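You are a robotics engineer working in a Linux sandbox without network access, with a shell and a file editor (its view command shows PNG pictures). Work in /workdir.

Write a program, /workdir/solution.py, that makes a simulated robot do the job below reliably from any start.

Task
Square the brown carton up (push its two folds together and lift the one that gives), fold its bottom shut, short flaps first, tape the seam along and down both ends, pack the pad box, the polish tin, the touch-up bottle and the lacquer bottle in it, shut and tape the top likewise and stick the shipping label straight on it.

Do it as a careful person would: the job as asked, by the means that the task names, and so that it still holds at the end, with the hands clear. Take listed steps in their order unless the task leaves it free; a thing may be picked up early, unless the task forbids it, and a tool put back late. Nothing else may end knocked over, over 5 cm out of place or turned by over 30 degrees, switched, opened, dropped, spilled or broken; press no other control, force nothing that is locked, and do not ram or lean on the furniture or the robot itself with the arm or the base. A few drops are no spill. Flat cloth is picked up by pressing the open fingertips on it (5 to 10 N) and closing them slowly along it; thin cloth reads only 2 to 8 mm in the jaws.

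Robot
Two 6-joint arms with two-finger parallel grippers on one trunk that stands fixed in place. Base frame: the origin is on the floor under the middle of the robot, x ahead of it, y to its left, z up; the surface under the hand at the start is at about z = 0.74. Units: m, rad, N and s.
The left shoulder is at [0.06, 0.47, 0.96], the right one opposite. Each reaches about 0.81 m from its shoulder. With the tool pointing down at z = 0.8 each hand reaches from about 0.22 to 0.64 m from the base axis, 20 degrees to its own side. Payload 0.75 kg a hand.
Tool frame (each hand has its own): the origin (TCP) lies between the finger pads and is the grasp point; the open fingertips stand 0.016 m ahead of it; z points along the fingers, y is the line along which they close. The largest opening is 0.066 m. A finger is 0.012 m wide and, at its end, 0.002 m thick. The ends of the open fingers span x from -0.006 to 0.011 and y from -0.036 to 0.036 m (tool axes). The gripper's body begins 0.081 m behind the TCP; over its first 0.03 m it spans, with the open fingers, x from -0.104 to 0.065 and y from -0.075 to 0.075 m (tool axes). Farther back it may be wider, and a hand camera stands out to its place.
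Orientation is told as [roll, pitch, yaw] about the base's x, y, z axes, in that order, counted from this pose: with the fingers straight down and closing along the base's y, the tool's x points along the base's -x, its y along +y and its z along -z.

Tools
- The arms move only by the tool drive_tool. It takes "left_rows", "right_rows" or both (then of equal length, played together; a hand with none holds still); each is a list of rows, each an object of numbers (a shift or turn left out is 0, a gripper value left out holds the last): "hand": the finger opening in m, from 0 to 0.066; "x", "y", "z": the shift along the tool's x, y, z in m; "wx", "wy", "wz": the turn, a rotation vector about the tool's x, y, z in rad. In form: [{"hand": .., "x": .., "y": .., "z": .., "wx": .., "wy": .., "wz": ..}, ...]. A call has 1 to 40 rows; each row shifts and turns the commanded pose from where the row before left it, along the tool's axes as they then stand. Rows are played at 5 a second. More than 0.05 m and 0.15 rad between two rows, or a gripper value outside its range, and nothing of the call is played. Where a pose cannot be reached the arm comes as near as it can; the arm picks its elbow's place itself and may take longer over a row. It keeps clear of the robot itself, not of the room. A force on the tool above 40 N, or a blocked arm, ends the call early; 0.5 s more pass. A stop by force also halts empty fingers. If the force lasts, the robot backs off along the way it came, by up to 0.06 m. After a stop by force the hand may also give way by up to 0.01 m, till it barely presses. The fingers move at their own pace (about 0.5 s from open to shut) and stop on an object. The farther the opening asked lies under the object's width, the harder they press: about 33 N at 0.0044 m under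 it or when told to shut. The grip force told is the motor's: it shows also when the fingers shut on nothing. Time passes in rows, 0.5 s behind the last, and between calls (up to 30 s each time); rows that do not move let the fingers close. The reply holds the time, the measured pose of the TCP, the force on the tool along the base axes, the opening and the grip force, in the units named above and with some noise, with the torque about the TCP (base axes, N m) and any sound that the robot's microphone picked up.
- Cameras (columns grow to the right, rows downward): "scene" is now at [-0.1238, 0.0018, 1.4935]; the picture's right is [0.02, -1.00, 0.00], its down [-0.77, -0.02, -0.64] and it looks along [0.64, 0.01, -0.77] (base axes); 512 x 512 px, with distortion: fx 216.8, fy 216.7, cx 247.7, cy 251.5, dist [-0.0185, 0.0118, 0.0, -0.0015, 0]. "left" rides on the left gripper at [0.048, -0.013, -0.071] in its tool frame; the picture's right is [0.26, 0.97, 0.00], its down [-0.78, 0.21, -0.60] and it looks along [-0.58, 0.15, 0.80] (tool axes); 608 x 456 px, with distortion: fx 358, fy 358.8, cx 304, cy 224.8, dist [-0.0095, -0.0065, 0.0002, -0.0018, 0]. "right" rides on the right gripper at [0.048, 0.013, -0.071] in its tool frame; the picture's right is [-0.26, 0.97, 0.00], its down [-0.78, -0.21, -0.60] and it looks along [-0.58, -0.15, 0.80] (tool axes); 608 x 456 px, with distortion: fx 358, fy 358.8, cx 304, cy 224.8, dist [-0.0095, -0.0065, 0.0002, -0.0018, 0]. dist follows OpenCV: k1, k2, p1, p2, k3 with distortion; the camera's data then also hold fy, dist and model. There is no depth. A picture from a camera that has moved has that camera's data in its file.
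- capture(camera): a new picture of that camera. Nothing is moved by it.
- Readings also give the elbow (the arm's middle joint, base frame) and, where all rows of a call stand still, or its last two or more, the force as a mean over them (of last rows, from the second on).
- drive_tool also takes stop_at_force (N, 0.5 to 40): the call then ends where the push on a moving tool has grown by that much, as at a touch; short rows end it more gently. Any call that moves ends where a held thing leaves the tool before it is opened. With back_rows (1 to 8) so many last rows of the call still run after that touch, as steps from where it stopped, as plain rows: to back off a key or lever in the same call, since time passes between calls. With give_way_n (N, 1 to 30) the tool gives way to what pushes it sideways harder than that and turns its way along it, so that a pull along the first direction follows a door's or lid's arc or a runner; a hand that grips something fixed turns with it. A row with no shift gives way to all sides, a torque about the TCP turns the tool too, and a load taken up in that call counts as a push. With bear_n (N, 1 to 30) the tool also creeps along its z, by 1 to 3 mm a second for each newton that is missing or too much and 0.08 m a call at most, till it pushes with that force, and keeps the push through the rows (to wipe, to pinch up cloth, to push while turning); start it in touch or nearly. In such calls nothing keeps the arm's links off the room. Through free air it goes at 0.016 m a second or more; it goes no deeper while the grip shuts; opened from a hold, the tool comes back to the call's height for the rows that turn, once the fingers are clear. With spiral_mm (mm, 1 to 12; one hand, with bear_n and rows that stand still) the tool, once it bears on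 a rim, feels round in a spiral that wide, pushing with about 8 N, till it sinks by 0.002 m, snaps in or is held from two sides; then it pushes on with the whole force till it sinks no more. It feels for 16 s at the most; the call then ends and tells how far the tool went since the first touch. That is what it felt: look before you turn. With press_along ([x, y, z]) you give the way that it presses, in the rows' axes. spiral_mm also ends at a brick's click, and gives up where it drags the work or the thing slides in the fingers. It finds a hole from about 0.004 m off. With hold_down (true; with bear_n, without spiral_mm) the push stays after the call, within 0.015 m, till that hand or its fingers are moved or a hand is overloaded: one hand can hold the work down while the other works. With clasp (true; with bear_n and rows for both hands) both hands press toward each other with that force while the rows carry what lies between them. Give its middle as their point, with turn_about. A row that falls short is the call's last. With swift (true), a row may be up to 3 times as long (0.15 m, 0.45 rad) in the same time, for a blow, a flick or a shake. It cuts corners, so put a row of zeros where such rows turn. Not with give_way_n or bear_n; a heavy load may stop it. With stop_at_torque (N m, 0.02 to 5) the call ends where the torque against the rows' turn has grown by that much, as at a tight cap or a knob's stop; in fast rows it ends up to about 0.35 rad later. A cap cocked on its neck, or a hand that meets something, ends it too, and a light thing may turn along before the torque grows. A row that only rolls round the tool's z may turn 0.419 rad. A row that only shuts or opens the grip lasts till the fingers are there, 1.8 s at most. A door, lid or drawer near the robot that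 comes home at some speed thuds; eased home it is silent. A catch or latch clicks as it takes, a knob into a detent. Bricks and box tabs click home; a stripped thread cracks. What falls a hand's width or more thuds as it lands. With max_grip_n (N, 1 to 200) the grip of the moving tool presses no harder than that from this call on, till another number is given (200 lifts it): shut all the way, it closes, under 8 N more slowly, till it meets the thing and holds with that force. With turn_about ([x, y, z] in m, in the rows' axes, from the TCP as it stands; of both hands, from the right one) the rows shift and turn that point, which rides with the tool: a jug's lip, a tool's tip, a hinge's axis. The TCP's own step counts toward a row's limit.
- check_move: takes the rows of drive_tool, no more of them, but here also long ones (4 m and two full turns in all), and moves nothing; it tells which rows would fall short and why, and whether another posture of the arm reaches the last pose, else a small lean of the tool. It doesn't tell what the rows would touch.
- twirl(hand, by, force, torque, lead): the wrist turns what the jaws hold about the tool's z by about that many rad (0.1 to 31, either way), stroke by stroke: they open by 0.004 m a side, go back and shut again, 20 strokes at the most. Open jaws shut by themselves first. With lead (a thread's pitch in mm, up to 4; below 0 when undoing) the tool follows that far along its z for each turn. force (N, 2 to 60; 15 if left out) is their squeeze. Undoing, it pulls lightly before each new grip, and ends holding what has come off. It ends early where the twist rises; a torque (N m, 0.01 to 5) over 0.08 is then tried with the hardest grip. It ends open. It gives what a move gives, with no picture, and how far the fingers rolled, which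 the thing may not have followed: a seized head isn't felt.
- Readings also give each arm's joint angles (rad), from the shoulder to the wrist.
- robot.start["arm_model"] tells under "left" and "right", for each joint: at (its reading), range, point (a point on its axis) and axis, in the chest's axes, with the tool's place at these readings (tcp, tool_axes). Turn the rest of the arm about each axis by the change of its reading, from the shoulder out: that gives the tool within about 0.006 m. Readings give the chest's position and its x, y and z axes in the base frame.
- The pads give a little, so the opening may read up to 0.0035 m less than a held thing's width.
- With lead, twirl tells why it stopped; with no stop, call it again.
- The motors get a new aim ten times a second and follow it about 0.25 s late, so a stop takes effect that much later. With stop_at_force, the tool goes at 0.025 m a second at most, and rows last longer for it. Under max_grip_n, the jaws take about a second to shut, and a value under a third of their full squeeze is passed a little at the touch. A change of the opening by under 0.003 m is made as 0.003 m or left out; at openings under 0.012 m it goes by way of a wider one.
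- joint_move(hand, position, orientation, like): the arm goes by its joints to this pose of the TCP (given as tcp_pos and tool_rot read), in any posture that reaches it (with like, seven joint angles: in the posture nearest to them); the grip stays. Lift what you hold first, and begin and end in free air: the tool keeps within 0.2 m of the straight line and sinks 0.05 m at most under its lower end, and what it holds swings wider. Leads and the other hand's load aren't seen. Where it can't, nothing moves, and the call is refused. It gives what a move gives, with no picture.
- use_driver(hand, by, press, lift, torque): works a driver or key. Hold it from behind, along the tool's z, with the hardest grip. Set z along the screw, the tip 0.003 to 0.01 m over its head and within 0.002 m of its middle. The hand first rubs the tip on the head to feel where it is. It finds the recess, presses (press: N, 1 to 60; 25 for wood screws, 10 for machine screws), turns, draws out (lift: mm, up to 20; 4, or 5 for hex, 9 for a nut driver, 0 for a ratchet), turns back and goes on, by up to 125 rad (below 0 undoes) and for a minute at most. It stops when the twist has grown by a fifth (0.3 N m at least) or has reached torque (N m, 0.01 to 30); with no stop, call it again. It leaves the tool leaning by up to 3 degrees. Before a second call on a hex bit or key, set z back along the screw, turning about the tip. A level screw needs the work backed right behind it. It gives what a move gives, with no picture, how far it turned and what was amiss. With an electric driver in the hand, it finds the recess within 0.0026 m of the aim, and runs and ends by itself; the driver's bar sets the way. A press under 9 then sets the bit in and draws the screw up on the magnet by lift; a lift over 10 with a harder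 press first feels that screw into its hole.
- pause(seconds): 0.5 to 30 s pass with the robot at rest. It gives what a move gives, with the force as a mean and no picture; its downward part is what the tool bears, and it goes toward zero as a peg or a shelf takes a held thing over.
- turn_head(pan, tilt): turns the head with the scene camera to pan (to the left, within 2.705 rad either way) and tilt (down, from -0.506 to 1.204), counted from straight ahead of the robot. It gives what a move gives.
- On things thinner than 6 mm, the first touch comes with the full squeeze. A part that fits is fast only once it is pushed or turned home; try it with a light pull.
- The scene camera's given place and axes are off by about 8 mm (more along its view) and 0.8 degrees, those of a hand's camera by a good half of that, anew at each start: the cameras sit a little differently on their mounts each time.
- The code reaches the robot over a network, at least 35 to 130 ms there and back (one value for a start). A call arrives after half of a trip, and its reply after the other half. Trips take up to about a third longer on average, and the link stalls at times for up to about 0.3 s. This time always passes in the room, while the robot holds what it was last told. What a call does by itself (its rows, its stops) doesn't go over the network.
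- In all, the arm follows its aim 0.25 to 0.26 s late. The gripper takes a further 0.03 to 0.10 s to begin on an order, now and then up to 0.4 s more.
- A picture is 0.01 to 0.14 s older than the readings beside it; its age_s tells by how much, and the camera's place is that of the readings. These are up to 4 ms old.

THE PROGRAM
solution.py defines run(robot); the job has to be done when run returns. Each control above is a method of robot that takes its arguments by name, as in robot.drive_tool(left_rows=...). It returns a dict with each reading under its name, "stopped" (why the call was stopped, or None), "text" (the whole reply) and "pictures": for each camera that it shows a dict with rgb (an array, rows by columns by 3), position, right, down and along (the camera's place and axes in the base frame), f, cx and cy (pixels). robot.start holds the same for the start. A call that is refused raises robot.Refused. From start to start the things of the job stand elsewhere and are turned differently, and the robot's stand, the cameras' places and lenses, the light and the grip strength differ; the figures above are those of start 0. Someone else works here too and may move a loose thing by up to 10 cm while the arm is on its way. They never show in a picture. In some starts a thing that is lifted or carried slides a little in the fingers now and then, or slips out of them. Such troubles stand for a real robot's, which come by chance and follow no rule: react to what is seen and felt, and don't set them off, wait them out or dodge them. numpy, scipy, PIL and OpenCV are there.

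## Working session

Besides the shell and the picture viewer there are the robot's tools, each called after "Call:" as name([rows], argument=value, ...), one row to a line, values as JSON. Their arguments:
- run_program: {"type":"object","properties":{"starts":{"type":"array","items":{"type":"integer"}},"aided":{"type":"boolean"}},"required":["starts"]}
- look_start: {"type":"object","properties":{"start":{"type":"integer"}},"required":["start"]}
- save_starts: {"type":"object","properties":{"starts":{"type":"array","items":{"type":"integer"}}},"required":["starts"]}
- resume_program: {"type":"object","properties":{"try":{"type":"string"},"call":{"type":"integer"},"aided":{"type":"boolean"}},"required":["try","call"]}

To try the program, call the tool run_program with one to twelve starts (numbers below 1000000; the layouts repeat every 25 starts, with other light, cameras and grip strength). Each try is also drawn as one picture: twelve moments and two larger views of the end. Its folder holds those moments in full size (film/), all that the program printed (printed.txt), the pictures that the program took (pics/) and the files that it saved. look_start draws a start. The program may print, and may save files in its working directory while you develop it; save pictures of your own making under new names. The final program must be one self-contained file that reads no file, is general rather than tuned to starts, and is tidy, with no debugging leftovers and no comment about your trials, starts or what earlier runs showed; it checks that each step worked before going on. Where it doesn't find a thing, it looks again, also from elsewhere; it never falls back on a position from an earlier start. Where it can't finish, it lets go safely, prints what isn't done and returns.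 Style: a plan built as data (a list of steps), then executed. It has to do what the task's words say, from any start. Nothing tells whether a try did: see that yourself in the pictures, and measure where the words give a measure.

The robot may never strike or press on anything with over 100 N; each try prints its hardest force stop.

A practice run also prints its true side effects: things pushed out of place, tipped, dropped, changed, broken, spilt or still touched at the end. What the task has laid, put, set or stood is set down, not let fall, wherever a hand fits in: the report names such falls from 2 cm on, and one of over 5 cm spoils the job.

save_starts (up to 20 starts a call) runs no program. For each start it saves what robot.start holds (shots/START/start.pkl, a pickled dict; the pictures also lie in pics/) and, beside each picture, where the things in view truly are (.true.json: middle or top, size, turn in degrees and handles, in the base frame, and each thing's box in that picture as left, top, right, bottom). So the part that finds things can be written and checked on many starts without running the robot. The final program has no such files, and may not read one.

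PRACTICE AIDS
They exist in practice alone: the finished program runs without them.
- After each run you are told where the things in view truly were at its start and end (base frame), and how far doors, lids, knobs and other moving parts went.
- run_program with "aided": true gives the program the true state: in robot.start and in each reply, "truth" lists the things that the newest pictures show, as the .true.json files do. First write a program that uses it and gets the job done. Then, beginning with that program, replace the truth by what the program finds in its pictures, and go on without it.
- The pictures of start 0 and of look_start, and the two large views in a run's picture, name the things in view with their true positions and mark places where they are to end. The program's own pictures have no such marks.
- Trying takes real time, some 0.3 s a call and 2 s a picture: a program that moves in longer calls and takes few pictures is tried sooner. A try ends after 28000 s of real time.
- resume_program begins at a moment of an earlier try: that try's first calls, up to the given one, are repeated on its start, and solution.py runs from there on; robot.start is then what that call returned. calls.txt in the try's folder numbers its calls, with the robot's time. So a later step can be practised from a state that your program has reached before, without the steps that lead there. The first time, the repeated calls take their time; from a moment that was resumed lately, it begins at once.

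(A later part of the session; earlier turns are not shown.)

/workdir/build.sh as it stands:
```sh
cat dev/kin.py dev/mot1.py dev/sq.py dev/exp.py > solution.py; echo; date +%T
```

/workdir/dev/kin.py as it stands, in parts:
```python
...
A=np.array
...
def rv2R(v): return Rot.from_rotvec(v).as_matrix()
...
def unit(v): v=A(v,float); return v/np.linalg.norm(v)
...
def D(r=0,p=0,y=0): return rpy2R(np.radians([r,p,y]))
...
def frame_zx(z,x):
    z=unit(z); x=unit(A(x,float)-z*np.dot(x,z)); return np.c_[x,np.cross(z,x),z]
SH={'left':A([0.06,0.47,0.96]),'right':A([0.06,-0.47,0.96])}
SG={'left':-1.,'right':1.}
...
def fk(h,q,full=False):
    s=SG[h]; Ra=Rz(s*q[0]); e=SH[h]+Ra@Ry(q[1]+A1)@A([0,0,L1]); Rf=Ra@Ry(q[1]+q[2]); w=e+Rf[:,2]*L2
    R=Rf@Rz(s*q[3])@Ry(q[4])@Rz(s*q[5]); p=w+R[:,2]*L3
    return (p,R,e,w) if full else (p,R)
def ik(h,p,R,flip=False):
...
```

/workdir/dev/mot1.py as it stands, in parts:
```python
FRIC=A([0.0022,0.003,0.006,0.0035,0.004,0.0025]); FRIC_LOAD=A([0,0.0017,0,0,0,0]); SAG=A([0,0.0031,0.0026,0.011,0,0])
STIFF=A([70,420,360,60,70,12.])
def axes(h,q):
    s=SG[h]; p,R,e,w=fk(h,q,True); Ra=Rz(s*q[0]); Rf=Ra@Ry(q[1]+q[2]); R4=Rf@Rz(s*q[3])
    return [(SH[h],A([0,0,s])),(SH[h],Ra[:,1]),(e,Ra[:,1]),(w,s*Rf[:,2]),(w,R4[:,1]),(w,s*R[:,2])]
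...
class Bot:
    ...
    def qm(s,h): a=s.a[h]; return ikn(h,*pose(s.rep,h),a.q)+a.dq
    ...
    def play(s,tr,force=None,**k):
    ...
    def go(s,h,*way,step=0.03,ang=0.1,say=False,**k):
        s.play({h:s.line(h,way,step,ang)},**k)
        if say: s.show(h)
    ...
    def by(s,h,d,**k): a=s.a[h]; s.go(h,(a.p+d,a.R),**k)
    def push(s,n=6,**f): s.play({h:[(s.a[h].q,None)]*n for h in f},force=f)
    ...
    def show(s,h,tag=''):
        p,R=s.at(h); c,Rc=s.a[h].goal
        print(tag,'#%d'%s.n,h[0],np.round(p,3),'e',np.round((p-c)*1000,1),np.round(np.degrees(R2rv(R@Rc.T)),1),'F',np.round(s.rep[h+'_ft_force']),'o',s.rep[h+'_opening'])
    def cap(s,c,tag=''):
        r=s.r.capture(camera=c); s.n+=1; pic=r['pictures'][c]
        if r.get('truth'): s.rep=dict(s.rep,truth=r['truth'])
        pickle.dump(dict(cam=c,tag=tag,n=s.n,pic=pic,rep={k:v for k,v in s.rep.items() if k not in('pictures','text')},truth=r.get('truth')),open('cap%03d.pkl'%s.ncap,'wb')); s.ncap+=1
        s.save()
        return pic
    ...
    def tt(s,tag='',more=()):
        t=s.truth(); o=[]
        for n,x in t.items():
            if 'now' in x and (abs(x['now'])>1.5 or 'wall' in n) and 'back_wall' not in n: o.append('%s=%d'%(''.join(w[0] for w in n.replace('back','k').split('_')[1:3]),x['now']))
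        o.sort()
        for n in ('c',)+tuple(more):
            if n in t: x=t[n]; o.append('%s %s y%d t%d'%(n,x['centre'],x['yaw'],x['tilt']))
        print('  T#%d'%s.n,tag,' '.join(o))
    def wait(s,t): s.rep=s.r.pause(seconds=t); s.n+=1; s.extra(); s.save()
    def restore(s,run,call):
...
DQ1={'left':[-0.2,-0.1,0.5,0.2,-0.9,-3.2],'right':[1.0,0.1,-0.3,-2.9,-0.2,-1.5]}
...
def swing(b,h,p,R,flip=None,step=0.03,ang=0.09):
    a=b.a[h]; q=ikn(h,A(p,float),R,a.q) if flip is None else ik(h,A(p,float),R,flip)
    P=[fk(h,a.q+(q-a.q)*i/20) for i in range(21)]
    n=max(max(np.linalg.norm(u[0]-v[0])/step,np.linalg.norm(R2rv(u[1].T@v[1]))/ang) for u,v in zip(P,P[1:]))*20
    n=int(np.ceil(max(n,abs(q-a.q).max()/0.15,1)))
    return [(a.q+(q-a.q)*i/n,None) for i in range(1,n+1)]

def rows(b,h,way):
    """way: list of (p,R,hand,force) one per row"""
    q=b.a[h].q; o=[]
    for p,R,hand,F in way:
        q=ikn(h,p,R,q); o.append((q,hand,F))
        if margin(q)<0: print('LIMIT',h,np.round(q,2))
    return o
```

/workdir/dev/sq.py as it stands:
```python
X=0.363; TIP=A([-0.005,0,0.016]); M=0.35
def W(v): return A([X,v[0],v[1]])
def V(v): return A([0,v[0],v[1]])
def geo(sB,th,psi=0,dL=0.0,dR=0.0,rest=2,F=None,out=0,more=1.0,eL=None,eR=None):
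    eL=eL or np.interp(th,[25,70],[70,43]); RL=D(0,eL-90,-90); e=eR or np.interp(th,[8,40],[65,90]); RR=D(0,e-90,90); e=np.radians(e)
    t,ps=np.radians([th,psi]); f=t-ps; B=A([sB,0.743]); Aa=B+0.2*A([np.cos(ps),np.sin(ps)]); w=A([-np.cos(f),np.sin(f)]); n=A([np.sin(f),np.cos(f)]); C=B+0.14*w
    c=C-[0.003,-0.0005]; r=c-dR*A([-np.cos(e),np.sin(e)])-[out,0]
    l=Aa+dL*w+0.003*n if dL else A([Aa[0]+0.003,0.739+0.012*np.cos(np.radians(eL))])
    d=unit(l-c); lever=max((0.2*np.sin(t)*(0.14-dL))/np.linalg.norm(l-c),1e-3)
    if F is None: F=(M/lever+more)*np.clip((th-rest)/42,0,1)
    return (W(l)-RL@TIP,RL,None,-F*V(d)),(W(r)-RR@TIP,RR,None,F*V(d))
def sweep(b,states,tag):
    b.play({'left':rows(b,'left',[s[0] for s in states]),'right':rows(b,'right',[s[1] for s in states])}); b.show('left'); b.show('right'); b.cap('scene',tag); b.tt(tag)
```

Call:
resume_program(try="030_start1", call=31, aided=true)

```text
start 1: the program crashed; ended at 140 s after 6 calls; force stops 0; side effects: none; picture: runs/031_start1/film.png
truly, at the start (base frame, m): brown carton middle [0.363, 0.145, 0.742], turned -90.0 degrees; pad box middle [0.604, 0.056, 0.754], turned 46.0 degrees; brown carton inside top [0.318, 0.145, 0.813], turned -90.0 degrees; polish tin middle [0.437, -0.235, 0.753], turned 12.0 degrees; touch-up bottle middle [0.598, -0.302, 0.777], turned -30.0 degrees; lacquer bottle middle [0.612, -0.198, 0.777], turned -174.0 degrees; shipping label middle [0.576, 0.24, 0.815], turned -90.0 degrees; brown carton back wall middle [0.363, 0.005, 0.751], turned to 178.0 degrees (shut 90.0, open 0.0); brown carton back bottom flap middle [0.277, 0.005, 0.751], turned to 0.0 degrees (shut 90.0, open 0.0); brown carton left bottom flap middle [0.28, 0.175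, 0.748], turned to 0.0 degrees (shut 90.0, open 0.0); brown carton back top flap middle [0.449, 0.005, 0.751], turned to 0.0 degrees (shut 90.0, open 0.0); brown carton left wall middle [0.363, 0.175, 0.748], turned to 2.0 degrees (shut 90.0, open 0.0); brown carton front bottom flap middle [0.277, 0.145, 0.742], turned to 0.0 degrees (shut 90.0, open 0.0); brown carton left top flap middle [0.445, 0.175, 0.748], turned to 0.0 degrees (shut 90.0, open 0.0); brown carton front top flap middle [0.449, 0.145, 0.742], turned to 0.0 degrees (shut 90.0, open 0.0); red tape gun middle [0.406, 0.384, 0.769], turned 2.0 degrees
truly, at the end (base frame, m): brown carton middle [0.361, 0.16, 0.742], turned -90.0 degrees; pad box middle [0.604, 0.056, 0.754], turned 46.0 degrees; brown carton inside top [0.316, 0.16, 0.813], turned -90.0 degrees; polish tin middle [0.437, -0.235, 0.753], turned 12.0 degrees; touch-up bottle middle [0.598, -0.302, 0.777], turned -30.0 degrees; lacquer bottle middle [0.612, -0.198, 0.777], turned -174.0 degrees; shipping label middle [0.576, 0.24, 0.815], turned -90.0 degrees; brown carton back top flap middle [0.448, 0.086, 0.864], turned to 0.0 degrees (shut 90.0, open 0.0); brown carton back wall middle [0.361, 0.086, 0.864], turned to 122.2 degrees (shut 90.0, open 0.0); brown carton back bottom flap middle [0.275, 0.085, 0.864], turned to 0.0 degrees (shut 90.0, open 0.0); brown carton left top flap middle [0.443, 0.225, 0.804], turned to 0.0 degrees (shut 90.0, open 0.0); brown carton front top flap middle [0.447, 0.161, 0.742], turned to 0.0 degrees (shut 90.0, open 0.0); brown carton left wall middle [0.361, 0.225, 0.804], turned to 57.8 degrees (shut 90.0, open 0.0); brown carton right bottom flap middle [0.279, 0.021, 0.802], turned to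 -0.0 degrees (shut 90.0, open 0.0); brown carton left bottom flap middle [0.278, 0.224, 0.804], turned to 0.0 degrees (shut 90.0, open 0.0); brown carton front bottom flap middle [0.275, 0.16, 0.742], turned to 0.0 degrees (shut 90.0, open 0.0)
truly, parts that move: brown carton back wall turns from 90 (shut) to 0 (open) degrees: 178 at the start, 56.2 to 178 on the way, 122.2 at the end; brown carton back bottom flap turns from 90 (shut) to 0 (open) degrees: 0 at the start, 0 to 0 on the way, 0 at the end; brown carton left bottom flap turns from 90 (shut) to 0 (open) degrees: 0 at the start, 0 to 0 on the way, 0 at the end; brown carton back top flap turns from 90 (shut) to 0 (open) degrees: 0 at the start, 0 to 0 on the way, 0 at the end; brown carton left wall turns from 90 (shut) to 0 (open) degrees: 2 at the start, 2 to 123.8 on the way, 57.8 at the end; brown carton front bottom flap turns from 90 (shut) to 0 (open) degrees: 0 at the start, 0 to 0.1 on the way, 0 at the end; brown carton left top flap turns from 90 (shut) to 0 (open) degrees: 0 at the start, 0 to 0 on the way, 0 at the end; brown carton front top flap turns from 90 (shut) to 0 (open) degrees: 0 at the start, 0 to 0 on the way, 0 at the end
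  T#26  lw=57 rw=57 c [0.361, 0.16, 0.742] y-90 t0
   > 27 right hand out of reach, approached as far as the arm can: row 5 (row 5: the arm is stretched; short by 0.004 m and 0.0 rad)
 #27 r [0.439 0.075 0.902] e [83.2 90.3  7.3] [ 12.6  13.9 -89.4] F [-6. -8.  1.] o 0.0499
  T#28 83 lw=57 rw=57 c [0.361, 0.16, 0.742] y-90 t0
   > 29 left hand out of reach, approached as far as the arm can: row 10 (row 10: joint 5 at its end (1 is at the shoulder); short by 0.023 m and 0.0 rad)
  T#29 left away lw=57 rw=57 c [0.361, 0.16, 0.742] y-90 t0
   > 30 right hand out of reach, approached as far as the arm can: row 1 (row 1: the arm is stretched; short by 0.004 m and 0.0 rad)
Traceback (most recent call last):
  File "solution.py", line 219, in run
    b.play({'right':rows(b,'right',[right(t,7) for t in np.arange(85,126,3)])}); b.show('right'); b.cap('scene'); b.tt(124)
                                                                                 ~~~~~~^^^^^^^^^
  File "solution.py", line 140, in show
    p,R=s.at(h); c,Rc=s.a[h].goal
        ~~~~^^^
  File "solution.py", line 80, in at
    def at(s,h): return fk(h,s.qm(h))
                             ~~~~^^^
  File "solution.py", line 79, in qm
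    def qm(s,h): a=s.a[h]; return ikn(h,*pose(s.rep,h),a.q)+a.dq
                                  ~~~^^^^^^^^^^^^^^^^^^^^^^
  File "solution.py", line 58, in ikn
    if not qs: raise RuntimeError('no ik %s %s'%(h,p))
               ^^^^^^^^^^^^^^^^^^^^^^^^^^^^^^^^^^^^^^^
RuntimeError: no ik right [0.4405 0.0728 0.9004]
```

```bash
cd /workdir; chmod +x build.sh; sh build.sh; tail -5 solution.py
```

```text
07:13:44
    b.play({'right':rows(b,'right',[right(t,5,rest=85) for t in np.arange(133,109,-3)])}); b.show('right'); b.tt(110)
    for t0,t1 in ((107,96),(95,86),(85,76),(74,60)):
        b.play({'right':rows(b,'right',[right(t,np.interp(t,[85,110],[0,5]),rest=85,up=np.interp(t,[65,100],[0.012,0])) for t in np.arange(t0,t1,-3)])}); b.show('right'); b.cap('scene'); b.tt(t1)
    b.by('right',[0,-0.01,0.06]); b.cap('scene'); b.tt('free')
    b.wait(20); b.tt('later')
```

Call:
resume_program(try="030_start1", call=31, aided=true)

```text
start 1: the program ran to its end; ended at 186 s after 15 calls; force stops 0; side effects: none; picture: runs/032_start1/film.png
truly, at the start (base frame, m): brown carton middle [0.363, 0.145, 0.742], turned -90.0 degrees; pad box middle [0.604, 0.056, 0.754], turned 46.0 degrees; brown carton inside top [0.318, 0.145, 0.813], turned -90.0 degrees; polish tin middle [0.437, -0.235, 0.753], turned 12.0 degrees; touch-up bottle middle [0.598, -0.302, 0.777], turned -30.0 degrees; lacquer bottle middle [0.612, -0.198, 0.777], turned -174.0 degrees; shipping label middle [0.576, 0.24, 0.815], turned -90.0 degrees; brown carton back wall middle [0.363, 0.005, 0.751], turned to 178.0 degrees (shut 90.0, open 0.0); brown carton back bottom flap middle [0.277, 0.005, 0.751], turned to 0.0 degrees (shut 90.0, open 0.0); brown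 carton left bottom flap middle [0.28, 0.175, 0.748], turned to 0.0 degrees (shut 90.0, open 0.0); brown carton back top flap middle [0.449, 0.005, 0.751], turned to 0.0 degrees (shut 90.0, open 0.0); brown carton left wall middle [0.363, 0.175, 0.748], turned to 2.0 degrees (shut 90.0, open 0.0); brown carton front bottom flap middle [0.277, 0.145, 0.742], turned to 0.0 degrees (shut 90.0, open 0.0); brown carton left top flap middle [0.445, 0.175, 0.748], turned to 0.0 degrees (shut 90.0, open 0.0); brown carton front top flap middle [0.449, 0.145, 0.742], turned to 0.0 degrees (shut 90.0, open 0.0); red tape gun middle [0.406, 0.384, 0.769], turned 2.0 degrees
truly, at the end (base frame, m): brown carton middle [0.355, 0.093, 0.742], turned -89.0 degrees; pad box middle [0.604, 0.056, 0.754], turned 46.0 degrees; polish tin middle [0.437, -0.235, 0.753], turned 12.0 degrees; touch-up bottle middle [0.598, -0.302, 0.777], turned -30.0 degrees; lacquer bottle middle [0.612, -0.198, 0.777], turned -174.0 degrees; shipping label middle [0.576, 0.24, 0.815], turned -90.0 degrees; brown carton right wall middle [0.356, -0.008, 0.814], turned to 90.9 degrees (shut 90.0, open 0.0); brown carton right bottom flap middle [0.274, -0.008, 0.814], turned to -0.0 degrees (shut 90.0, open 0.0); brown carton right top flap middle [0.439, -0.007, 0.814], turned to -0.0 degrees (shut 90.0, open 0.0); brown carton back wall middle [0.355, 0.096, 0.885], turned to 89.1 degrees (shut 90.0, open 0.0); brown carton back bottom flap middle [0.269, 0.095, 0.885], turned to 0.0 degrees (shut 90.0, open 0.0); brown carton back top flap middle [0.442, 0.096, 0.885], turned to 0.0 degrees (shut 90.0, open 0.0); red tape gun middle [0.406, 0.384, 0.769], turned 2.0 degrees; brown carton left top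 flap middle [0.437, 0.197, 0.814], turned to 0.0 degrees (shut 90.0, open 0.0); brown carton left bottom flap middle [0.272, 0.195, 0.814], turned to 0.0 degrees (shut 90.0, open 0.0); brown carton front bottom flap middle [0.269, 0.092, 0.742], turned to 0.1 degrees (shut 90.0, open 0.0)
truly, parts that move: brown carton back wall turns from 90 (shut) to 0 (open) degrees: 178 at the start, 45.8 to 178 on the way, 89.1 at the end; brown carton back bottom flap turns from 90 (shut) to 0 (open) degrees: 0 at the start, 0 to 0 on the way, 0 at the end; brown carton left bottom flap turns from 90 (shut) to 0 (open) degrees: 0 at the start, 0 to 0 on the way, 0 at the end; brown carton back top flap turns from 90 (shut) to 0 (open) degrees: 0 at the start, 0 to 0 on the way, 0 at the end; brown carton left wall turns from 90 (shut) to 0 (open) degrees: 2 at the start, 2 to 2 on the way, 2 at the end; brown carton front bottom flap turns from 90 (shut) to 0 (open) degrees: 0 at the start, 0 to 0.1 on the way, 0.1 at the end; brown carton left top flap turns from 90 (shut) to 0 (open) degrees: 0 at the start, 0 to 0 on the way, 0 at the end; brown carton front top flap turns from 90 (shut) to 0 (open) degrees: 0 at the start, 0 to 0 on the way, 0 at the end
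 #32 r [0.356 0.089 0.861] e [ 0.4 -1.9 -1.1] [-0.8  0.2  0. ] F [3. 5. 5.] o 0.0499
  T#33 135 rw=132 c [0.357, 0.095, 0.742] y-89 t0
  T#34 held rw=134 c [0.357, 0.095, 0.742] y-89 t0
 #35 r [0.356 0.052 0.888] e [-0.  -1.1  1.5] [-0.2 -0.1 -0.2] F [15. 23. -0.] o 0.0499
  T#35 110 rw=112 c [0.355, 0.093, 0.742] y-89 t0
 #36 r [0.356 0.022 0.897] e [0.4 0.9 1.7] [-0.1 -0.2  0.1] F [13. 19.  1.] o 0.0502
  T#37 96 rw=100 c [0.355, 0.093, 0.742] y-89 t0
 #38 r [ 0.355 -0.002  0.899] e [-0.6  1.4  0. ] [-0.  -0.2  0.3] F [12. 18.  0.] o 0.0499
  T#39 86 rw=91 c [0.355, 0.093, 0.742] y-89 t0
 #40 r [ 0.357 -0.03   0.901] e [0.7 0.8 0.8] [ 0.  -0.2 -0. ] F [12. 14. -1.] o 0.0499
  T#41 76 rw=90 c [0.355, 0.093, 0.742] y-89 t0
 #42 r [ 0.356 -0.074  0.892] e [0.3 0.5 0.9] [-0.  -0.1 -0.1] F [11. 12. -2.] o 0.0499
  T#43 60 rw=90 c [0.355, 0.093, 0.742] y-89 t0
  T#45 free rw=90 c [0.355, 0.093, 0.742] y-89 t0
  T#46 later rw=90 c [0.355, 0.093, 0.742] y-89 t0
```

```bash
cd /workdir
cat > dev/box.py <<'EOF'
UP=A([0,0,1.])
def corners(x,y,z): return A([[a,b_,c] for a in x for b_ in y for c in z])
HAND=np.r_[corners((-.104,-.06),(-.025,.025),(-.135,-.081)),corners((.03,.065),(-.025,.025),(-.10,-.065)),corners((-.02,.02),(-.075,.075),(-.11,-.081)),corners((-.005,.007),(-.036,.036),(.016,)),corners((-.03,.03),(-.035,.035),(-.22,))]
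def clasp_pose(h,c,axis,rho,tilt,gap=0):
    d=SG[h]*unit(axis); x0=rv2R(unit(axis)*np.radians(rho))@-UP; t=np.radians(tilt)
    R=frame_zx(d*np.cos(t)+x0*np.sin(t),x0*np.cos(t)-d*np.sin(t))
    return A(c)-d*(0.103+gap+0.006*abs(np.sin(t)))-R@[0.001,0,0.016],R
EOF
cat > /tmp/k.py <<'EOF'
exec(open('/workdir/dev/kin.py').read()); exec(open('/workdir/dev/box.py').read())
for c,az in (([.355,.093,.83],90),([.355,.05,.80],90),([.38,.07,.86],60),([.38,.07,.80],60)):
  ax=A([np.cos(np.radians(az)),np.sin(np.radians(az)),0]); print(c,az)
  for rho,tilt in ((-45,30),(0,30),(45,30),(90,0),(135,-40),(180,-45),(-90,0),(-135,-40)):
    o=[]
    for h in SH:
        p,R=clasp_pose(h,c,ax,rho,tilt); q=ik(h,p,R); H=p+HAND@R.T
        o.append('%s low %.3f in %.3f'%(None if q is None else np.round(np.degrees(q)).astype(int),H[:24,2].min(),(-SG[h]*(H[:24]-c)@ax).min()-0.103))
    print('  ',rho,tilt,*o,sep=' | ')
EOF
python3 /tmp/k.py
```

```text
[0.355, 0.093, 0.83] 90
   | -45 | 30 | [ 21  26 145 130  63 138] low 0.800 in 0.035 | [ 51  34 120 158  45 141] low 0.800 in 0.035
   | 0 | 30 | [  16   24  130   90   56 -150] low 0.815 in 0.035 | [  43   34  108  104   41 -137] low 0.815 in 0.035
   | 45 | 30 | [  13   37  112   71   77 -100] low 0.800 in 0.035 | [ 36  46  92  85  66 -85] low 0.800 in 0.035
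   | 90 | 0 | [ 11  46 126 101  88 -82] low 0.755 in 0.081 | [ 40  50 107 127  76 -72] low 0.755 in 0.081
   | 135 | -40 | [ 28  20 148 144  53 -45] low 0.800 in 0.025 | [ 56  30 120 174  34 -49] low 0.800 in 0.025
   | 180 | -45 | [ 22  17 128  74  43  51] low 0.824 in 0.016 | [ 46  31 103  71  31  77] low 0.824 in 0.016
   | -90 | 0 | [ 11  46 126 101  88  98] low 0.755 in 0.081 | [ 40  50 108 128  76 108] low 0.755 in 0.081
   | -135 | -40 | [ 15  36 107  61  77  89] low 0.800 in 0.025 | [ 36  47  84  72  69 107] low 0.800 in 0.025
[0.355, 0.05, 0.8] 90
   | -45 | 30 | [ 30  34 139 141  64 135] low 0.770 in 0.035 | [ 46  37 126 155  54 139] low 0.770 in 0.035
   | 0 | 30 | [  23   31  126   99   54 -154] low 0.785 in 0.035 | [  38   36  115  107   46 -147] low 0.785 in 0.035
   | 45 | 30 | [  19   43  108   77   74 -101] low 0.770 in 0.035 | [ 31  47  97  85  68 -92] low 0.770 in 0.035
   | 90 | 0 | [ 19  52 120 109  88 -83] low 0.725 in 0.081 | [ 34  54 111 123  81 -77] low 0.725 in 0.081
   | 135 | -40 | [ 37  29 142 155  54 -48] low 0.770 in 0.025 | [ 51  33 127 170  43 -49] low 0.770 in 0.025
   | 180 | -45 | [ 28  25 124  83  39  47] low 0.794 in 0.016 | [ 41  31 110  82  32  61] low 0.794 in 0.016
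   | -90 | 0 | [ 19  52 121 109  88  97] low 0.725 in 0.081 | [ 34  54 111 123  81 103] low 0.725 in 0.081
   | -135 | -40 | [ 21  42 103  66  74  89] low 0.770 in 0.025 | [32 47 90 72 69 99] low 0.770 in 0.025
[0.38, 0.07, 0.86] 60
   | -45 | 30 | [ 15  36 105  82  70 173] low 0.830 in 0.035 | [  72   28  122 -134   46  108] low 0.830 in 0.035
   | 0 | 30 | [  17   42   84   59   82 -127] low 0.845 in 0.035 | [  59   22  124  178   26 -178] low 0.845 in 0.035
   | 45 | 30 | [ 19  60  54  56 109 -77] low 0.830 in 0.035 | [  46   28  122  131   47 -107] low 0.830 in 0.035
   | 90 | 0 | [ 15  57  78  79 101 -46] low 0.785 in 0.081 | [ 58  40 126 178  76 -90] low 0.785 in 0.081
   | 135 | -40 | [ 17  30 111  85  58  -8] low 0.830 in 0.025 | [  74   27  117 -111   42  -91] low 0.830 in 0.025
   | 180 | -45 | [21 36 85 47 74 62] low 0.854 in 0.016 | [ 59  19 116  87   1  93] low 0.854 in 0.016
   | -90 | 0 | [ 14  57  79  79 101 133] low 0.785 in 0.081 | [ 59  40 126 179  76  90] low 0.785 in 0.081
   | -135 | -40 | [ 21  63  44  49 114 107] low 0.830 in 0.025 | [ 44  27 116 108  43  92] low 0.830 in 0.025
[0.38, 0.07, 0.8] 60
   | -45 | 30 | [ 15  45 103  85  69 165] low 0.770 in 0.035 | [  72   39  120 -139   52  116] low 0.770 in 0.035
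   | 0 | 30 | [  17   49   83   60   79 -132] low 0.785 in 0.035 | [  59   32  123  178   35 -179] low 0.785 in 0.035
   | 45 | 30 | [ 19  67  51  55 106 -81] low 0.770 in 0.035 | [  46   39  119  136   53 -115] low 0.770 in 0.035
   | 90 | 0 | [ 15  66  73  78 100 -50] low 0.725 in 0.081 | [ 58  52 121 178  83 -90] low 0.725 in 0.081
   | 135 | -40 | [ 17  39 110  90  58 -17] low 0.770 in 0.025 | [  74   37  116 -119   46  -79] low 0.770 in 0.025
   | 180 | -45 | [21 43 86 48 69 56] low 0.794 in 0.016 | [ 59  28 117 175  10   4] low 0.794 in 0.016
   | -90 | 0 | [ 14  66  73  78 100 130] low 0.725 in 0.081 | [ 59  52 121 179  83  90] low 0.725 in 0.081
   | -135 | -40 | [ 21  70  42  48 111 103] low 0.770 in 0.025 | [ 44  37 115 116  47  81] low 0.770 in 0.025
```

```bash
cd /workdir; cat > build.sh <<'EOF'
#!/bin/sh
cd /workdir; cat dev/kin.py dev/mot1.py dev/box.py dev/exp.py > solution.py; python3 -m py_compile solution.py && echo built
EOF
cat >> dev/box.py <<'EOF'
def tilt_for(rho): return np.interp(rho,[0,45,135,180],[35,30,-35,-45])
def turn_box(b,c0,ax0,rho0,c1,ax1,rho1,zl,F=6):
    def both(way):
        b.play({h:rows(b,h,[(*clasp_pose(h,c,ax,r,tilt_for(r),g),0.066,SG[h]*unit(ax)*f) for c,ax,r,g,f in way]) for h in SH})
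    b.play({h:swing(b,h,*clasp_pose(h,c0+0.08*UP,ax0,rho0,tilt_for(rho0),0.05),flip=False) for h in SH})
    both([(c0+UP*z,ax0,rho0,g,0) for z,g in ((0.06,0.04),(0.04,0.03),(0.02,0.02),(0,0.012),(0,0.008),(0,0.004),(0,0))]+[(c0,ax0,rho0,0,f) for f in np.linspace(1,F,5)])
    b.show('left'); b.show('right'); b.cap('scene'); b.tt('clasped')
    up0=A([c0[0],c0[1],zl]); up1=A([c1[0],c1[1],zl]); n=int(abs(rho1-rho0)/5)
    both([(c0+(up0-c0)*k,ax0,rho0,0,F) for k in np.linspace(0,1,9)[1:]]); b.cap('scene'); b.tt('lifted')
    both([(up0+(up1-up0)*k,ax0+(ax1-ax0)*k,rho0+(rho1-rho0)*k,0,F) for k in np.linspace(0,1,n+1)[1:]]); b.show('left'); b.show('right'); b.cap('scene'); b.tt('turned')
    both([(up1+(c1-up1)*k,ax1,rho1,0,F) for k in (0.2,0.4,0.6,0.75,0.87,0.95,1)]); b.cap('scene'); b.tt('down')
    both([(c1,ax1,rho1,0,f) for f in np.linspace(F,0,4)[1:]]+[(c1+UP*z,ax1,rho1,g,0) for z,g in ((0,0.006),(0,0.015),(0.02,0.03),(0.045,0.04),(0.07,0.05))]); b.cap('scene'); b.tt('free')
def azv(a): a=np.radians(a); return A([np.cos(a),np.sin(a),0])
EOF
cat > dev/exp.py <<'EOF'
def run(robot):
    b=Bot(robot,DQ1); b.restore('032',46)
    b.by('right',[0,-0.06,0.03])
    turn_box(b,A([.355,.093,.83]),azv(91),45,A([.38+.017,.07,.86]),azv(90),135,0.93)
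    b.wait(3); b.tt('later')
EOF
./build.sh
```

```text
built
```

Call:
resume_program(try="032_start1", call=46, aided=true)

```text
start 1: the program crashed; ended at 204 s after 11 calls; force stops 1, the hardest at 40 N; side effects: parcel right is still touched; parcel back is still touched; picture: runs/033_start1/film.png
truly, at the start (base frame, m): brown carton middle [0.363, 0.145, 0.742], turned -90.0 degrees; pad box middle [0.604, 0.056, 0.754], turned 46.0 degrees; brown carton inside top [0.318, 0.145, 0.813], turned -90.0 degrees; polish tin middle [0.437, -0.235, 0.753], turned 12.0 degrees; touch-up bottle middle [0.598, -0.302, 0.777], turned -30.0 degrees; lacquer bottle middle [0.612, -0.198, 0.777], turned -174.0 degrees; shipping label middle [0.576, 0.24, 0.815], turned -90.0 degrees; brown carton back wall middle [0.363, 0.005, 0.751], turned to 178.0 degrees (shut 90.0, open 0.0); brown carton back bottom flap middle [0.277, 0.005, 0.751], turned to 0.0 degrees (shut 90.0, open 0.0); brown carton left bottom flap middle [0.28, 0.175, 0.748], turned to 0.0 degrees (shut 90.0, open 0.0); brown carton back top flap middle [0.449, 0.005, 0.751], turned to 0.0 degrees (shut 90.0, open 0.0); brown carton left wall middle [0.363, 0.175, 0.748], turned to 2.0 degrees (shut 90.0, open 0.0); brown carton front bottom flap middle [0.277, 0.145, 0.742], turned to 0.0 degrees (shut 90.0, open 0.0); brown carton left top flap middle [0.445, 0.175, 0.748], turned to 0.0 degrees (shut 90.0, open 0.0); brown carton front top flap middle [0.449, 0.145, 0.742], turned to 0.0 degrees (shut 90.0, open 0.0); red tape gun middle [0.406, 0.384, 0.769], turned 2.0 degrees
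truly, at the end (base frame, m): brown carton middle [0.354, 0.097, 0.742], turned -89.0 degrees; pad box middle [0.604, 0.056, 0.754], turned 46.0 degrees; polish tin middle [0.437, -0.235, 0.753], turned 12.0 degrees; touch-up bottle middle [0.598, -0.302, 0.777], turned -30.0 degrees; lacquer bottle middle [0.612, -0.198, 0.777], turned -174.0 degrees; shipping label middle [0.576, 0.24, 0.815], turned -90.0 degrees; brown carton right wall middle [0.356, -0.016, 0.812], turned to 80.5 degrees (shut 90.0, open 0.0); brown carton right top flap middle [0.438, -0.015, 0.812], turned to -0.0 degrees (shut 90.0, open 0.0); brown carton back wall middle [0.355, 0.074, 0.884], turned to 99.5 degrees (shut 90.0, open 0.0); brown carton back top flap middle [0.441, 0.076, 0.884], turned to 0.0 degrees (shut 90.0, open 0.0); brown carton left top flap middle [0.435, 0.189, 0.813], turned to 0.0 degrees (shut 90.0, open 0.0); brown carton right bottom flap middle [0.273, -0.017, 0.812], turned to -0.0 degrees (shut 90.0, open 0.0); brown carton back bottom flap middle [0.268, 0.073, 0.884], turned to 0.0 degrees (shut 90.0, open 0.0); brown carton left bottom flap middle [0.271, 0.187, 0.813], turned to 0.0 degrees (shut 90.0, open 0.0); brown carton front top flap middle [0.441, 0.098, 0.742], turned to 0.0 degrees (shut 90.0, open 0.0); brown carton front bottom flap middle [0.268, 0.096, 0.742], turned to 0.1 degrees (shut 90.0, open 0.0)
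truly, parts that move: brown carton back wall turns from 90 (shut) to 0 (open) degrees: 178 at the start, 45.8 to 178 on the way, 99.5 at the end; brown carton back bottom flap turns from 90 (shut) to 0 (open) degrees: 0 at the start, 0 to 0 on the way, 0 at the end; brown carton left bottom flap turns from 90 (shut) to 0 (open) degrees: 0 at the start, 0 to 0 on the way, 0 at the end; brown carton back top flap turns from 90 (shut) to 0 (open) degrees: 0 at the start, 0 to 0 on the way, 0 at the end; brown carton left wall turns from 90 (shut) to 0 (open) degrees: 2 at the start, 2 to 2 on the way, 2 at the end; brown carton front bottom flap turns from 90 (shut) to 0 (open) degrees: 0 at the start, 0 to 0.1 on the way, 0.1 at the end; brown carton left top flap turns from 90 (shut) to 0 (open) degrees: 0 at the start, 0 to 0 on the way, 0 at the end; brown carton front top flap turns from 90 (shut) to 0 (open) degrees: 0 at the start, 0 to 0 on the way, 0 at the end
 #49 l [0.361 0.213 0.836] e [ 1.6  0.5 -0.7] [ 0.3 -0.2  0.2] F [-2.  9.  3.] o 0.066
 #49 r [ 0.365 -0.026  0.834] e [ 1.8 -0.1 -2.5] [-0.3 -0.2 -0.3] F [ -6. -13.   4.] o 0.066
  T#50 clasped rw=89 c [0.355, 0.094, 0.742] y-89 t0
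  T#52 lifted rw=89 c [0.354, 0.097, 0.742] y-89 t0
 #53 l [0.381 0.179 0.939] e [ -9.9 -10.8   3. ] [-0.5 -0.2 -1.9] F [ 2.  1. -9.] o 0.066
 #53 r [ 0.379 -0.041  0.937] e [-12.    9.2   0.8] [ 0.6 -0.2  1.8] F [  1.  -0. -10.] o 0.066
  T#54 turned rw=89 c [0.354, 0.097, 0.742] y-89 t0
   > 55 stopped in row 6 (left hand): the force on the tool passed its limit at 40 N (the readings are from after the stop); the commanded pose is now the measured one
  T#56 down rw=80 c [0.354, 0.097, 0.742] y-89 t0
Traceback (most recent call last):
  File "solution.py", line 211, in run
    turn_box(b,A([.355,.093,.83]),azv(91),45,A([.38+.017,.07,.86]),azv(90),135,0.93)
    ~~~~~~~~^^^^^^^^^^^^^^^^^^^^^^^^^^^^^^^^^^^^^^^^^^^^^^^^^^^^^^^^^^^^^^^^^^^^^^^^
  File "solution.py", line 206, in turn_box
    both([(c1,ax1,rho1,0,f) for f in np.linspace(F,0,4)[1:]]+[(c1+UP*z,ax1,rho1,g,0) for z,g in ((0,0.006),(0,0.015),(0.02,0.03),(0.045,0.04),(0.07,0.05))]); b.cap('scene'); b.tt('free')
    ~~~~^^^^^^^^^^^^^^^^^^^^^^^^^^^^^^^^^^^^^^^^^^^^^^^^^^^^^^^^^^^^^^^^^^^^^^^^^^^^^^^^^^^^^^^^^^^^^^^^^^^^^^^^^^^^^^^^^^^^^^^^^^^^^^^^^^^^^^^^^^^^^^^^^^^^
  File "solution.py", line 198, in both
    b.play({h:rows(b,h,[(*clasp_pose(h,c,ax,r,tilt_for(r),g),0.066,SG[h]*unit(ax)*f) for c,ax,r,g,f in way]) for h in SH})
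    ~~~~~~^^^^^^^^^^^^^^^^^^^^^^^^^^^^^^^^^^^^^^^^^^^^^^^^^^^^^^^^^^^^^^^^^^^^^^^^^^^^^^^^^^^^^^^^^^^^^^^^^^^^^^^^^^^^^^^^
  File "solution.py", line 109, in play
    s.rep=s.r.drive_tool(**args,**k); s.n+=1; s.extra()
          ~~~~~~~~~~~~~~^^^^^^^^^^^^
Refused: row 1 steps farther than a row can; nothing moved
```

```bash
cd /workdir; cat dev/mont.py dev/crop.py; ls runs/033_start1 runs/033_start1/film; python3 dev/crop.py 033 170 170 320 320 3 2 0 1 2 3
```

```text
import sys,pickle,glob,cv2,numpy as np
run=glob.glob('/workdir/runs/%03d_*'%int(sys.argv[1]))[0]
sc=float(sys.argv[2]); cols=int(sys.argv[3])
fs=sorted(glob.glob(run+'/cap*.pkl'))
idx=[int(a) for a in sys.argv[4:]] or range(len(fs))
ims=[]
for i in idx:
    d=pickle.load(open(fs[i],'rb')); im=np.ascontiguousarray(d['pic']['rgb'][:,:,::-1])
    if d['cam']!='scene': im=cv2.rotate(im,cv2.ROTATE_180)
    else: im=cv2.resize(im[130:358,96:400],(608,456),interpolation=cv2.INTER_CUBIC)
    im=cv2.resize(im,None,fx=sc,fy=sc,interpolation=cv2.INTER_AREA if sc<1 else cv2.INTER_CUBIC)
    cv2.putText(im,'%d %s %s'%(i,d['cam'][0],d['tag']),(4,14),0,0.45,(0,255,255),1); ims.append(im)
while len(ims)%cols: ims.append(ims[0]*0)
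cv2.imwrite('/tmp/m.png',np.vstack([np.hstack(ims[i:i+cols]) for i in range(0,len(ims),cols)]))
import sys,pickle,glob,cv2,numpy as np
# crop.py RUN x0 y0 x1 y1 scale cols idx..  (coords in the 180-rotated hand picture)
run=glob.glob('/workdir/runs/%03d_*'%int(sys.argv[1]))[0]
x0,y0,x1,y1=map(int,sys.argv[2:6]); sc=float(sys.argv[6]); cols=int(sys.argv[7])
fs=sorted(glob.glob(run+'/cap*.pkl')); ims=[]
for i in [int(a) for a in sys.argv[8:]] or range(len(fs)):
    d=pickle.load(open(fs[i],'rb')); im=np.ascontiguousarray(d['pic']['rgb'][:,:,::-1])
    if d['cam']!='scene': im=cv2.rotate(im,cv2.ROTATE_180)
    im=cv2.resize(im[y0:y1,x0:x1],None,fx=sc,fy=sc,interpolation=cv2.INTER_CUBIC)
    cv2.putText(im,'%d %s %s'%(i,d['cam'][0],d['tag']),(4,14),0,0.45,(0,255,255),1); ims.append(im)
while len(ims)%cols: ims.append(ims[0]*0)
cv2.imwrite('/tmp/m.png',np.vstack([np.hstack(ims[i:i+cols]) for i in range(0,len(ims),cols)]))
runs/033_start1:
calls.txt
cap000.pkl
cap001.pkl
cap002.pkl
cap003.pkl
film
film.png
moves.pkl
pics
printed.txt
solution.py

runs/033_start1/film:
00_128s.png
01_155s.png
02_155s.png
03_164s.png
04_186s.png
05_195s.png
06_195s.png
07_197s.png
08_202s.png
09_204s.png
10_204s.png
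11_204s.png
```

View /tmp/m.png

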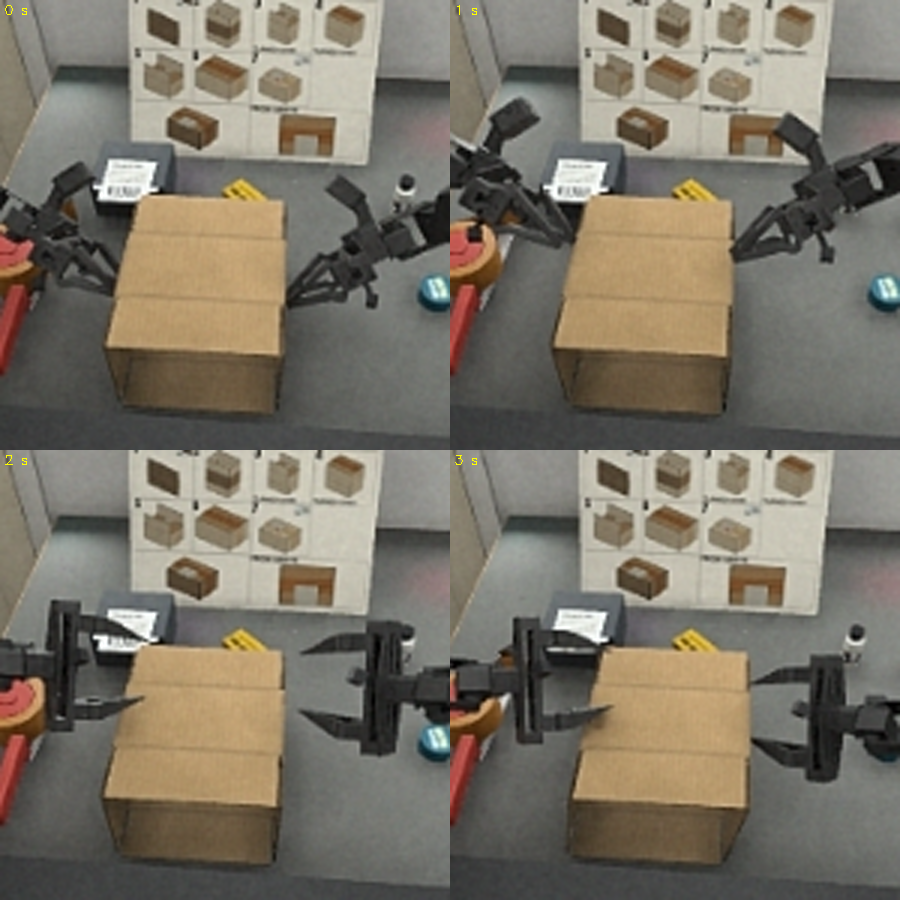

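```bash
cd /workdir; cat > dev/exp.py <<'EOF'
def run(robot):
    b=Bot(robot,DQ1); b.restore('033',50)
    c0=A([.355,.093,.83]); ax=azv(91)
    def both(way):
        b.play({h:rows(b,h,[(*clasp_pose(h,c,ax,r,tilt_for(r),g),0.066,SG[h]*unit(ax)*f) for c,ax,r,g,f in way]) for h in SH})
    for z,F in ((0.006,6),(0.012,6),(0.012,12),(0.018,12),(0.024,12),(0.024,20),(0.03,20),(0.04,20)):
        both([(c0+UP*z,ax,45,0,F)]*2); b.show('left'); b.show('right'); b.tt((z,F))
    b.cap('scene'); b.cap('right'); b.cap('left')
EOF
./build.sh
```

```text
built
```

Call:
resume_program(try="033_start1", call=50, aided=true)

```text
start 1: the program ran to its end; ended at 204 s after 11 calls; force stops 0; side effects: parcel right is still touched; parcel left is still touched; parcel back top is still touched; picture: runs/034_start1/film.png
truly, at the start (base frame, m): brown carton middle [0.363, 0.145, 0.742], turned -90.0 degrees; pad box middle [0.604, 0.056, 0.754], turned 46.0 degrees; brown carton inside top [0.318, 0.145, 0.813], turned -90.0 degrees; polish tin middle [0.437, -0.235, 0.753], turned 12.0 degrees; touch-up bottle middle [0.598, -0.302, 0.777], turned -30.0 degrees; lacquer bottle middle [0.612, -0.198, 0.777], turned -174.0 degrees; shipping label middle [0.576, 0.24, 0.815], turned -90.0 degrees; brown carton back wall middle [0.363, 0.005, 0.751], turned to 178.0 degrees (shut 90.0, open 0.0); brown carton back bottom flap middle [0.277, 0.005, 0.751], turned to 0.0 degrees (shut 90.0, open 0.0); brown carton left bottom flap middle [0.28, 0.175, 0.748], turned to 0.0 degrees (shut 90.0, open 0.0); brown carton back top flap middle [0.449, 0.005, 0.751], turned to 0.0 degrees (shut 90.0, open 0.0); brown carton left wall middle [0.363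, 0.175, 0.748], turned to 2.0 degrees (shut 90.0, open 0.0); brown carton front bottom flap middle [0.277, 0.145, 0.742], turned to 0.0 degrees (shut 90.0, open 0.0); brown carton left top flap middle [0.445, 0.175, 0.748], turned to 0.0 degrees (shut 90.0, open 0.0); brown carton front top flap middle [0.449, 0.145, 0.742], turned to 0.0 degrees (shut 90.0, open 0.0); red tape gun middle [0.406, 0.384, 0.769], turned 2.0 degrees
truly, at the end (base frame, m): brown carton middle [0.337, 0.12, 0.789], turned -103.0 degrees; pad box middle [0.604, 0.056, 0.754], turned 46.0 degrees; brown carton inside top [0.301, 0.163, 0.852], turned -103.0 degrees; polish tin middle [0.437, -0.235, 0.753], turned 12.0 degrees; lacquer bottle middle [0.612, -0.198, 0.777], turned -174.0 degrees; shipping label middle [0.576, 0.24, 0.815], turned -90.0 degrees; brown carton right wall middle [0.312, 0.013, 0.904], turned to 44.2 degrees (shut 90.0, open 0.0); brown carton right top flap middle [0.393, -0.006, 0.904], turned to -0.0 degrees (shut 90.0, open 0.0); brown carton left wall middle [0.353, 0.188, 0.811], turned to 44.2 degrees (shut 90.0, open 0.0); brown carton back wall middle [0.328, 0.081, 0.925], turned to 135.8 degrees (shut 90.0, open 0.0); brown carton left bottom flap middle [0.273, 0.207, 0.81], turned to 0.0 degrees (shut 90.0, open 0.0); brown carton right bottom flap middle [0.232, 0.031, 0.903], turned to -0.0 degrees (shut 90.0, open 0.0); brown carton back top flap middle [0.412, 0.061, 0.925], turned to 0.4 degrees (shut 90.0, open 0.0); brown carton left top flap middle [0.433, 0.17, 0.811], turned to 0.0 degrees (shut 90.0, open 0.0); brown carton back bottom flap middle [0.244, 0.1, 0.925], turned to 0.0 degrees (shut 90.0, open 0.0); brown carton front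 bottom flap middle [0.253, 0.14, 0.789], turned to 0.1 degrees (shut 90.0, open 0.0)
truly, parts that move: brown carton back wall turns from 90 (shut) to 0 (open) degrees: 178 at the start, 89.1 to 178 on the way, 135.8 at the end; brown carton back bottom flap turns from 90 (shut) to 0 (open) degrees: 0 at the start, 0 to 0 on the way, 0 at the end; brown carton left bottom flap turns from 90 (shut) to 0 (open) degrees: 0 at the start, 0 to 0 on the way, 0 at the end; brown carton back top flap turns from 90 (shut) to 0 (open) degrees: 0 at the start, 0 to 0.7 on the way, 0.4 at the end; brown carton left wall turns from 90 (shut) to 0 (open) degrees: 2 at the start, 2 to 90.9 on the way, 44.2 at the end; brown carton front bottom flap turns from 90 (shut) to 0 (open) degrees: 0 at the start, 0 to 0.1 on the way, 0.1 at the end; brown carton left top flap turns from 90 (shut) to 0 (open) degrees: 0 at the start, 0 to 0 on the way, 0 at the end; brown carton front top flap turns from 90 (shut) to 0 (open) degrees: 0 at the start, 0 to 0 on the way, 0 at the end
 #51 l [0.361 0.213 0.843] e [1.4 0.3 1. ] [-0.1 -0.3 -0.1] F [  7.   4. -10.] o 0.066
 #51 r [ 0.364 -0.027  0.838] e [ 1.1 -0.4 -4.4] [-0.4 -0.3 -0.2] F [14.  2. -9.] o 0.066
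  T#51 (0.006, 6) lw=89 rw=89 c [0.355, 0.094, 0.742] y-90 t0
 #52 l [0.36  0.213 0.849] e [0.8 0.2 0.5] [-0.1  0.   0.1] F [ 9.  4. -9.] o 0.066
 #52 r [ 0.364 -0.026  0.846] e [ 1.  -0.2 -2. ] [-0.2 -0.2 -0.2] F [11.  2. -9.] o 0.066
  T#52 (0.012, 6) lw=89 rw=89 c [0.355, 0.095, 0.742] y-90 t0
 #53 l [0.359 0.213 0.852] e [-0.3  0.4  4.2] [-0.  -0.   0.1] F [ 4. 11. -5.] o 0.066
 #53 r [ 0.362 -0.026  0.846] e [-1.2  0.4 -1.8] [-0.3 -0.  -0.1] F [ 6. -8. -7.] o 0.066
  T#53 (0.012, 12) lw=88 rw=88 c [0.354, 0.097, 0.742] y-91 t0
 #54 l [0.351 0.201 0.858] e [ -7.9 -11.4   3.8] [-0.3  0.  -1.4] F [ 7.  1. -7.] o 0.066
 #54 r [ 0.341 -0.011  0.855] e [-22.4  15.6   1. ] [0.1 0.  2.6] F [ 4.  3. -7.] o 0.066
  T#54 (0.018, 12) lw=54 rw=54 c [0.347, 0.115, 0.775] y-102 t19
 #55 l [0.351 0.199 0.866] e [ -8.5 -13.8   5.5] [-0.6 -0.4 -1.6] F [ 9. -1. -8.] o 0.066
 #55 r [ 0.341 -0.009  0.861] e [-22.1  17.    1.1] [0.3 0.3 2.3] F [ 6.  5. -8.] o 0.066
  T#55 (0.024, 12) lw=53 rw=53 c [0.346, 0.115, 0.778] y-102 t21
 #56 l [0.349 0.194 0.869] e [-10.7 -18.7   8.9] [-1.  -0.1 -1.7] F [ 7.  3. -3.] o 0.066
 #56 r [ 0.339 -0.005  0.867] e [-23.9  20.8   6.8] [ 1.4 -0.6  2.7] F [ 8.  0. -6.] o 0.066
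  T#56 (0.024, 20) lw=48 rw=48 c [0.343, 0.117, 0.782] y-103 t24
 #57 l [0.347 0.192 0.874] e [-11.9 -20.6   8. ] [-1.1 -0.  -1.9] F [ 8.  2. -7.] o 0.066
 #57 r [ 0.336 -0.003  0.873] e [-27.3  23.7   6.8] [ 1.6 -0.6  2.9] F [ 8.  3. -7.] o 0.066
  T#57 (0.03, 20) lw=46 rw=46 c [0.339, 0.119, 0.786] y-102 t26
 #58 l [0.345 0.189 0.884] e [-14.4 -23.4   7.9] [-1.3  0.1 -2.4] F [10. -1. -6.] o 0.066
 #58 r [0.332 0.    0.882] e [-31.   26.7   5.4] [1.3 0.  3. ] F [ 9.  4. -8.] o 0.066
  T#58 (0.04, 20) lw=44 rw=44 c [0.338, 0.12, 0.789] y-103 t28
```

```bash
cd /workdir; cat >> dev/box.py <<'EOF'
def fest(b,h):
    a=b.a[h]; q=b.qm(h); p=fk(h,q)[0]; J=A([np.r_[np.cross(x,p-o),x] for o,x in axes(h,q)]); tau=STIFF*(a.q-q); w=1/(STIFF*FRIC)
    return a.force+np.linalg.lstsq(J[:,:3]*w[:,None],tau*w,rcond=None)[0]
EOF
cat > dev/exp.py <<'EOF'
def run(robot):
    b=Bot(robot,DQ1); b.restore('032',46); h='right'
    R=D(14,0,0); p=A([.34,0.005,0.886])-R@[0,0,0.016]
    b.go(h,(p+[0,0,0.04],R,0.0)); b.go(h,(p+[0,0,0.002],R),(p,R),step=0.008); b.push(right=[0,0,-8]); b.show(h); b.tt()
    for i in range(5):
        b.by(h,[0.006,0,0],step=0.003); b.show(h); print(np.round(fest(b,h),1)); b.tt()
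    b.cap('scene')
    for i in range(5):
        b.by(h,[-0.008,0,0],step=0.003); b.show(h); print(np.round(fest(b,h),1)); b.tt()
EOF
./build.sh
```

```text
built
```

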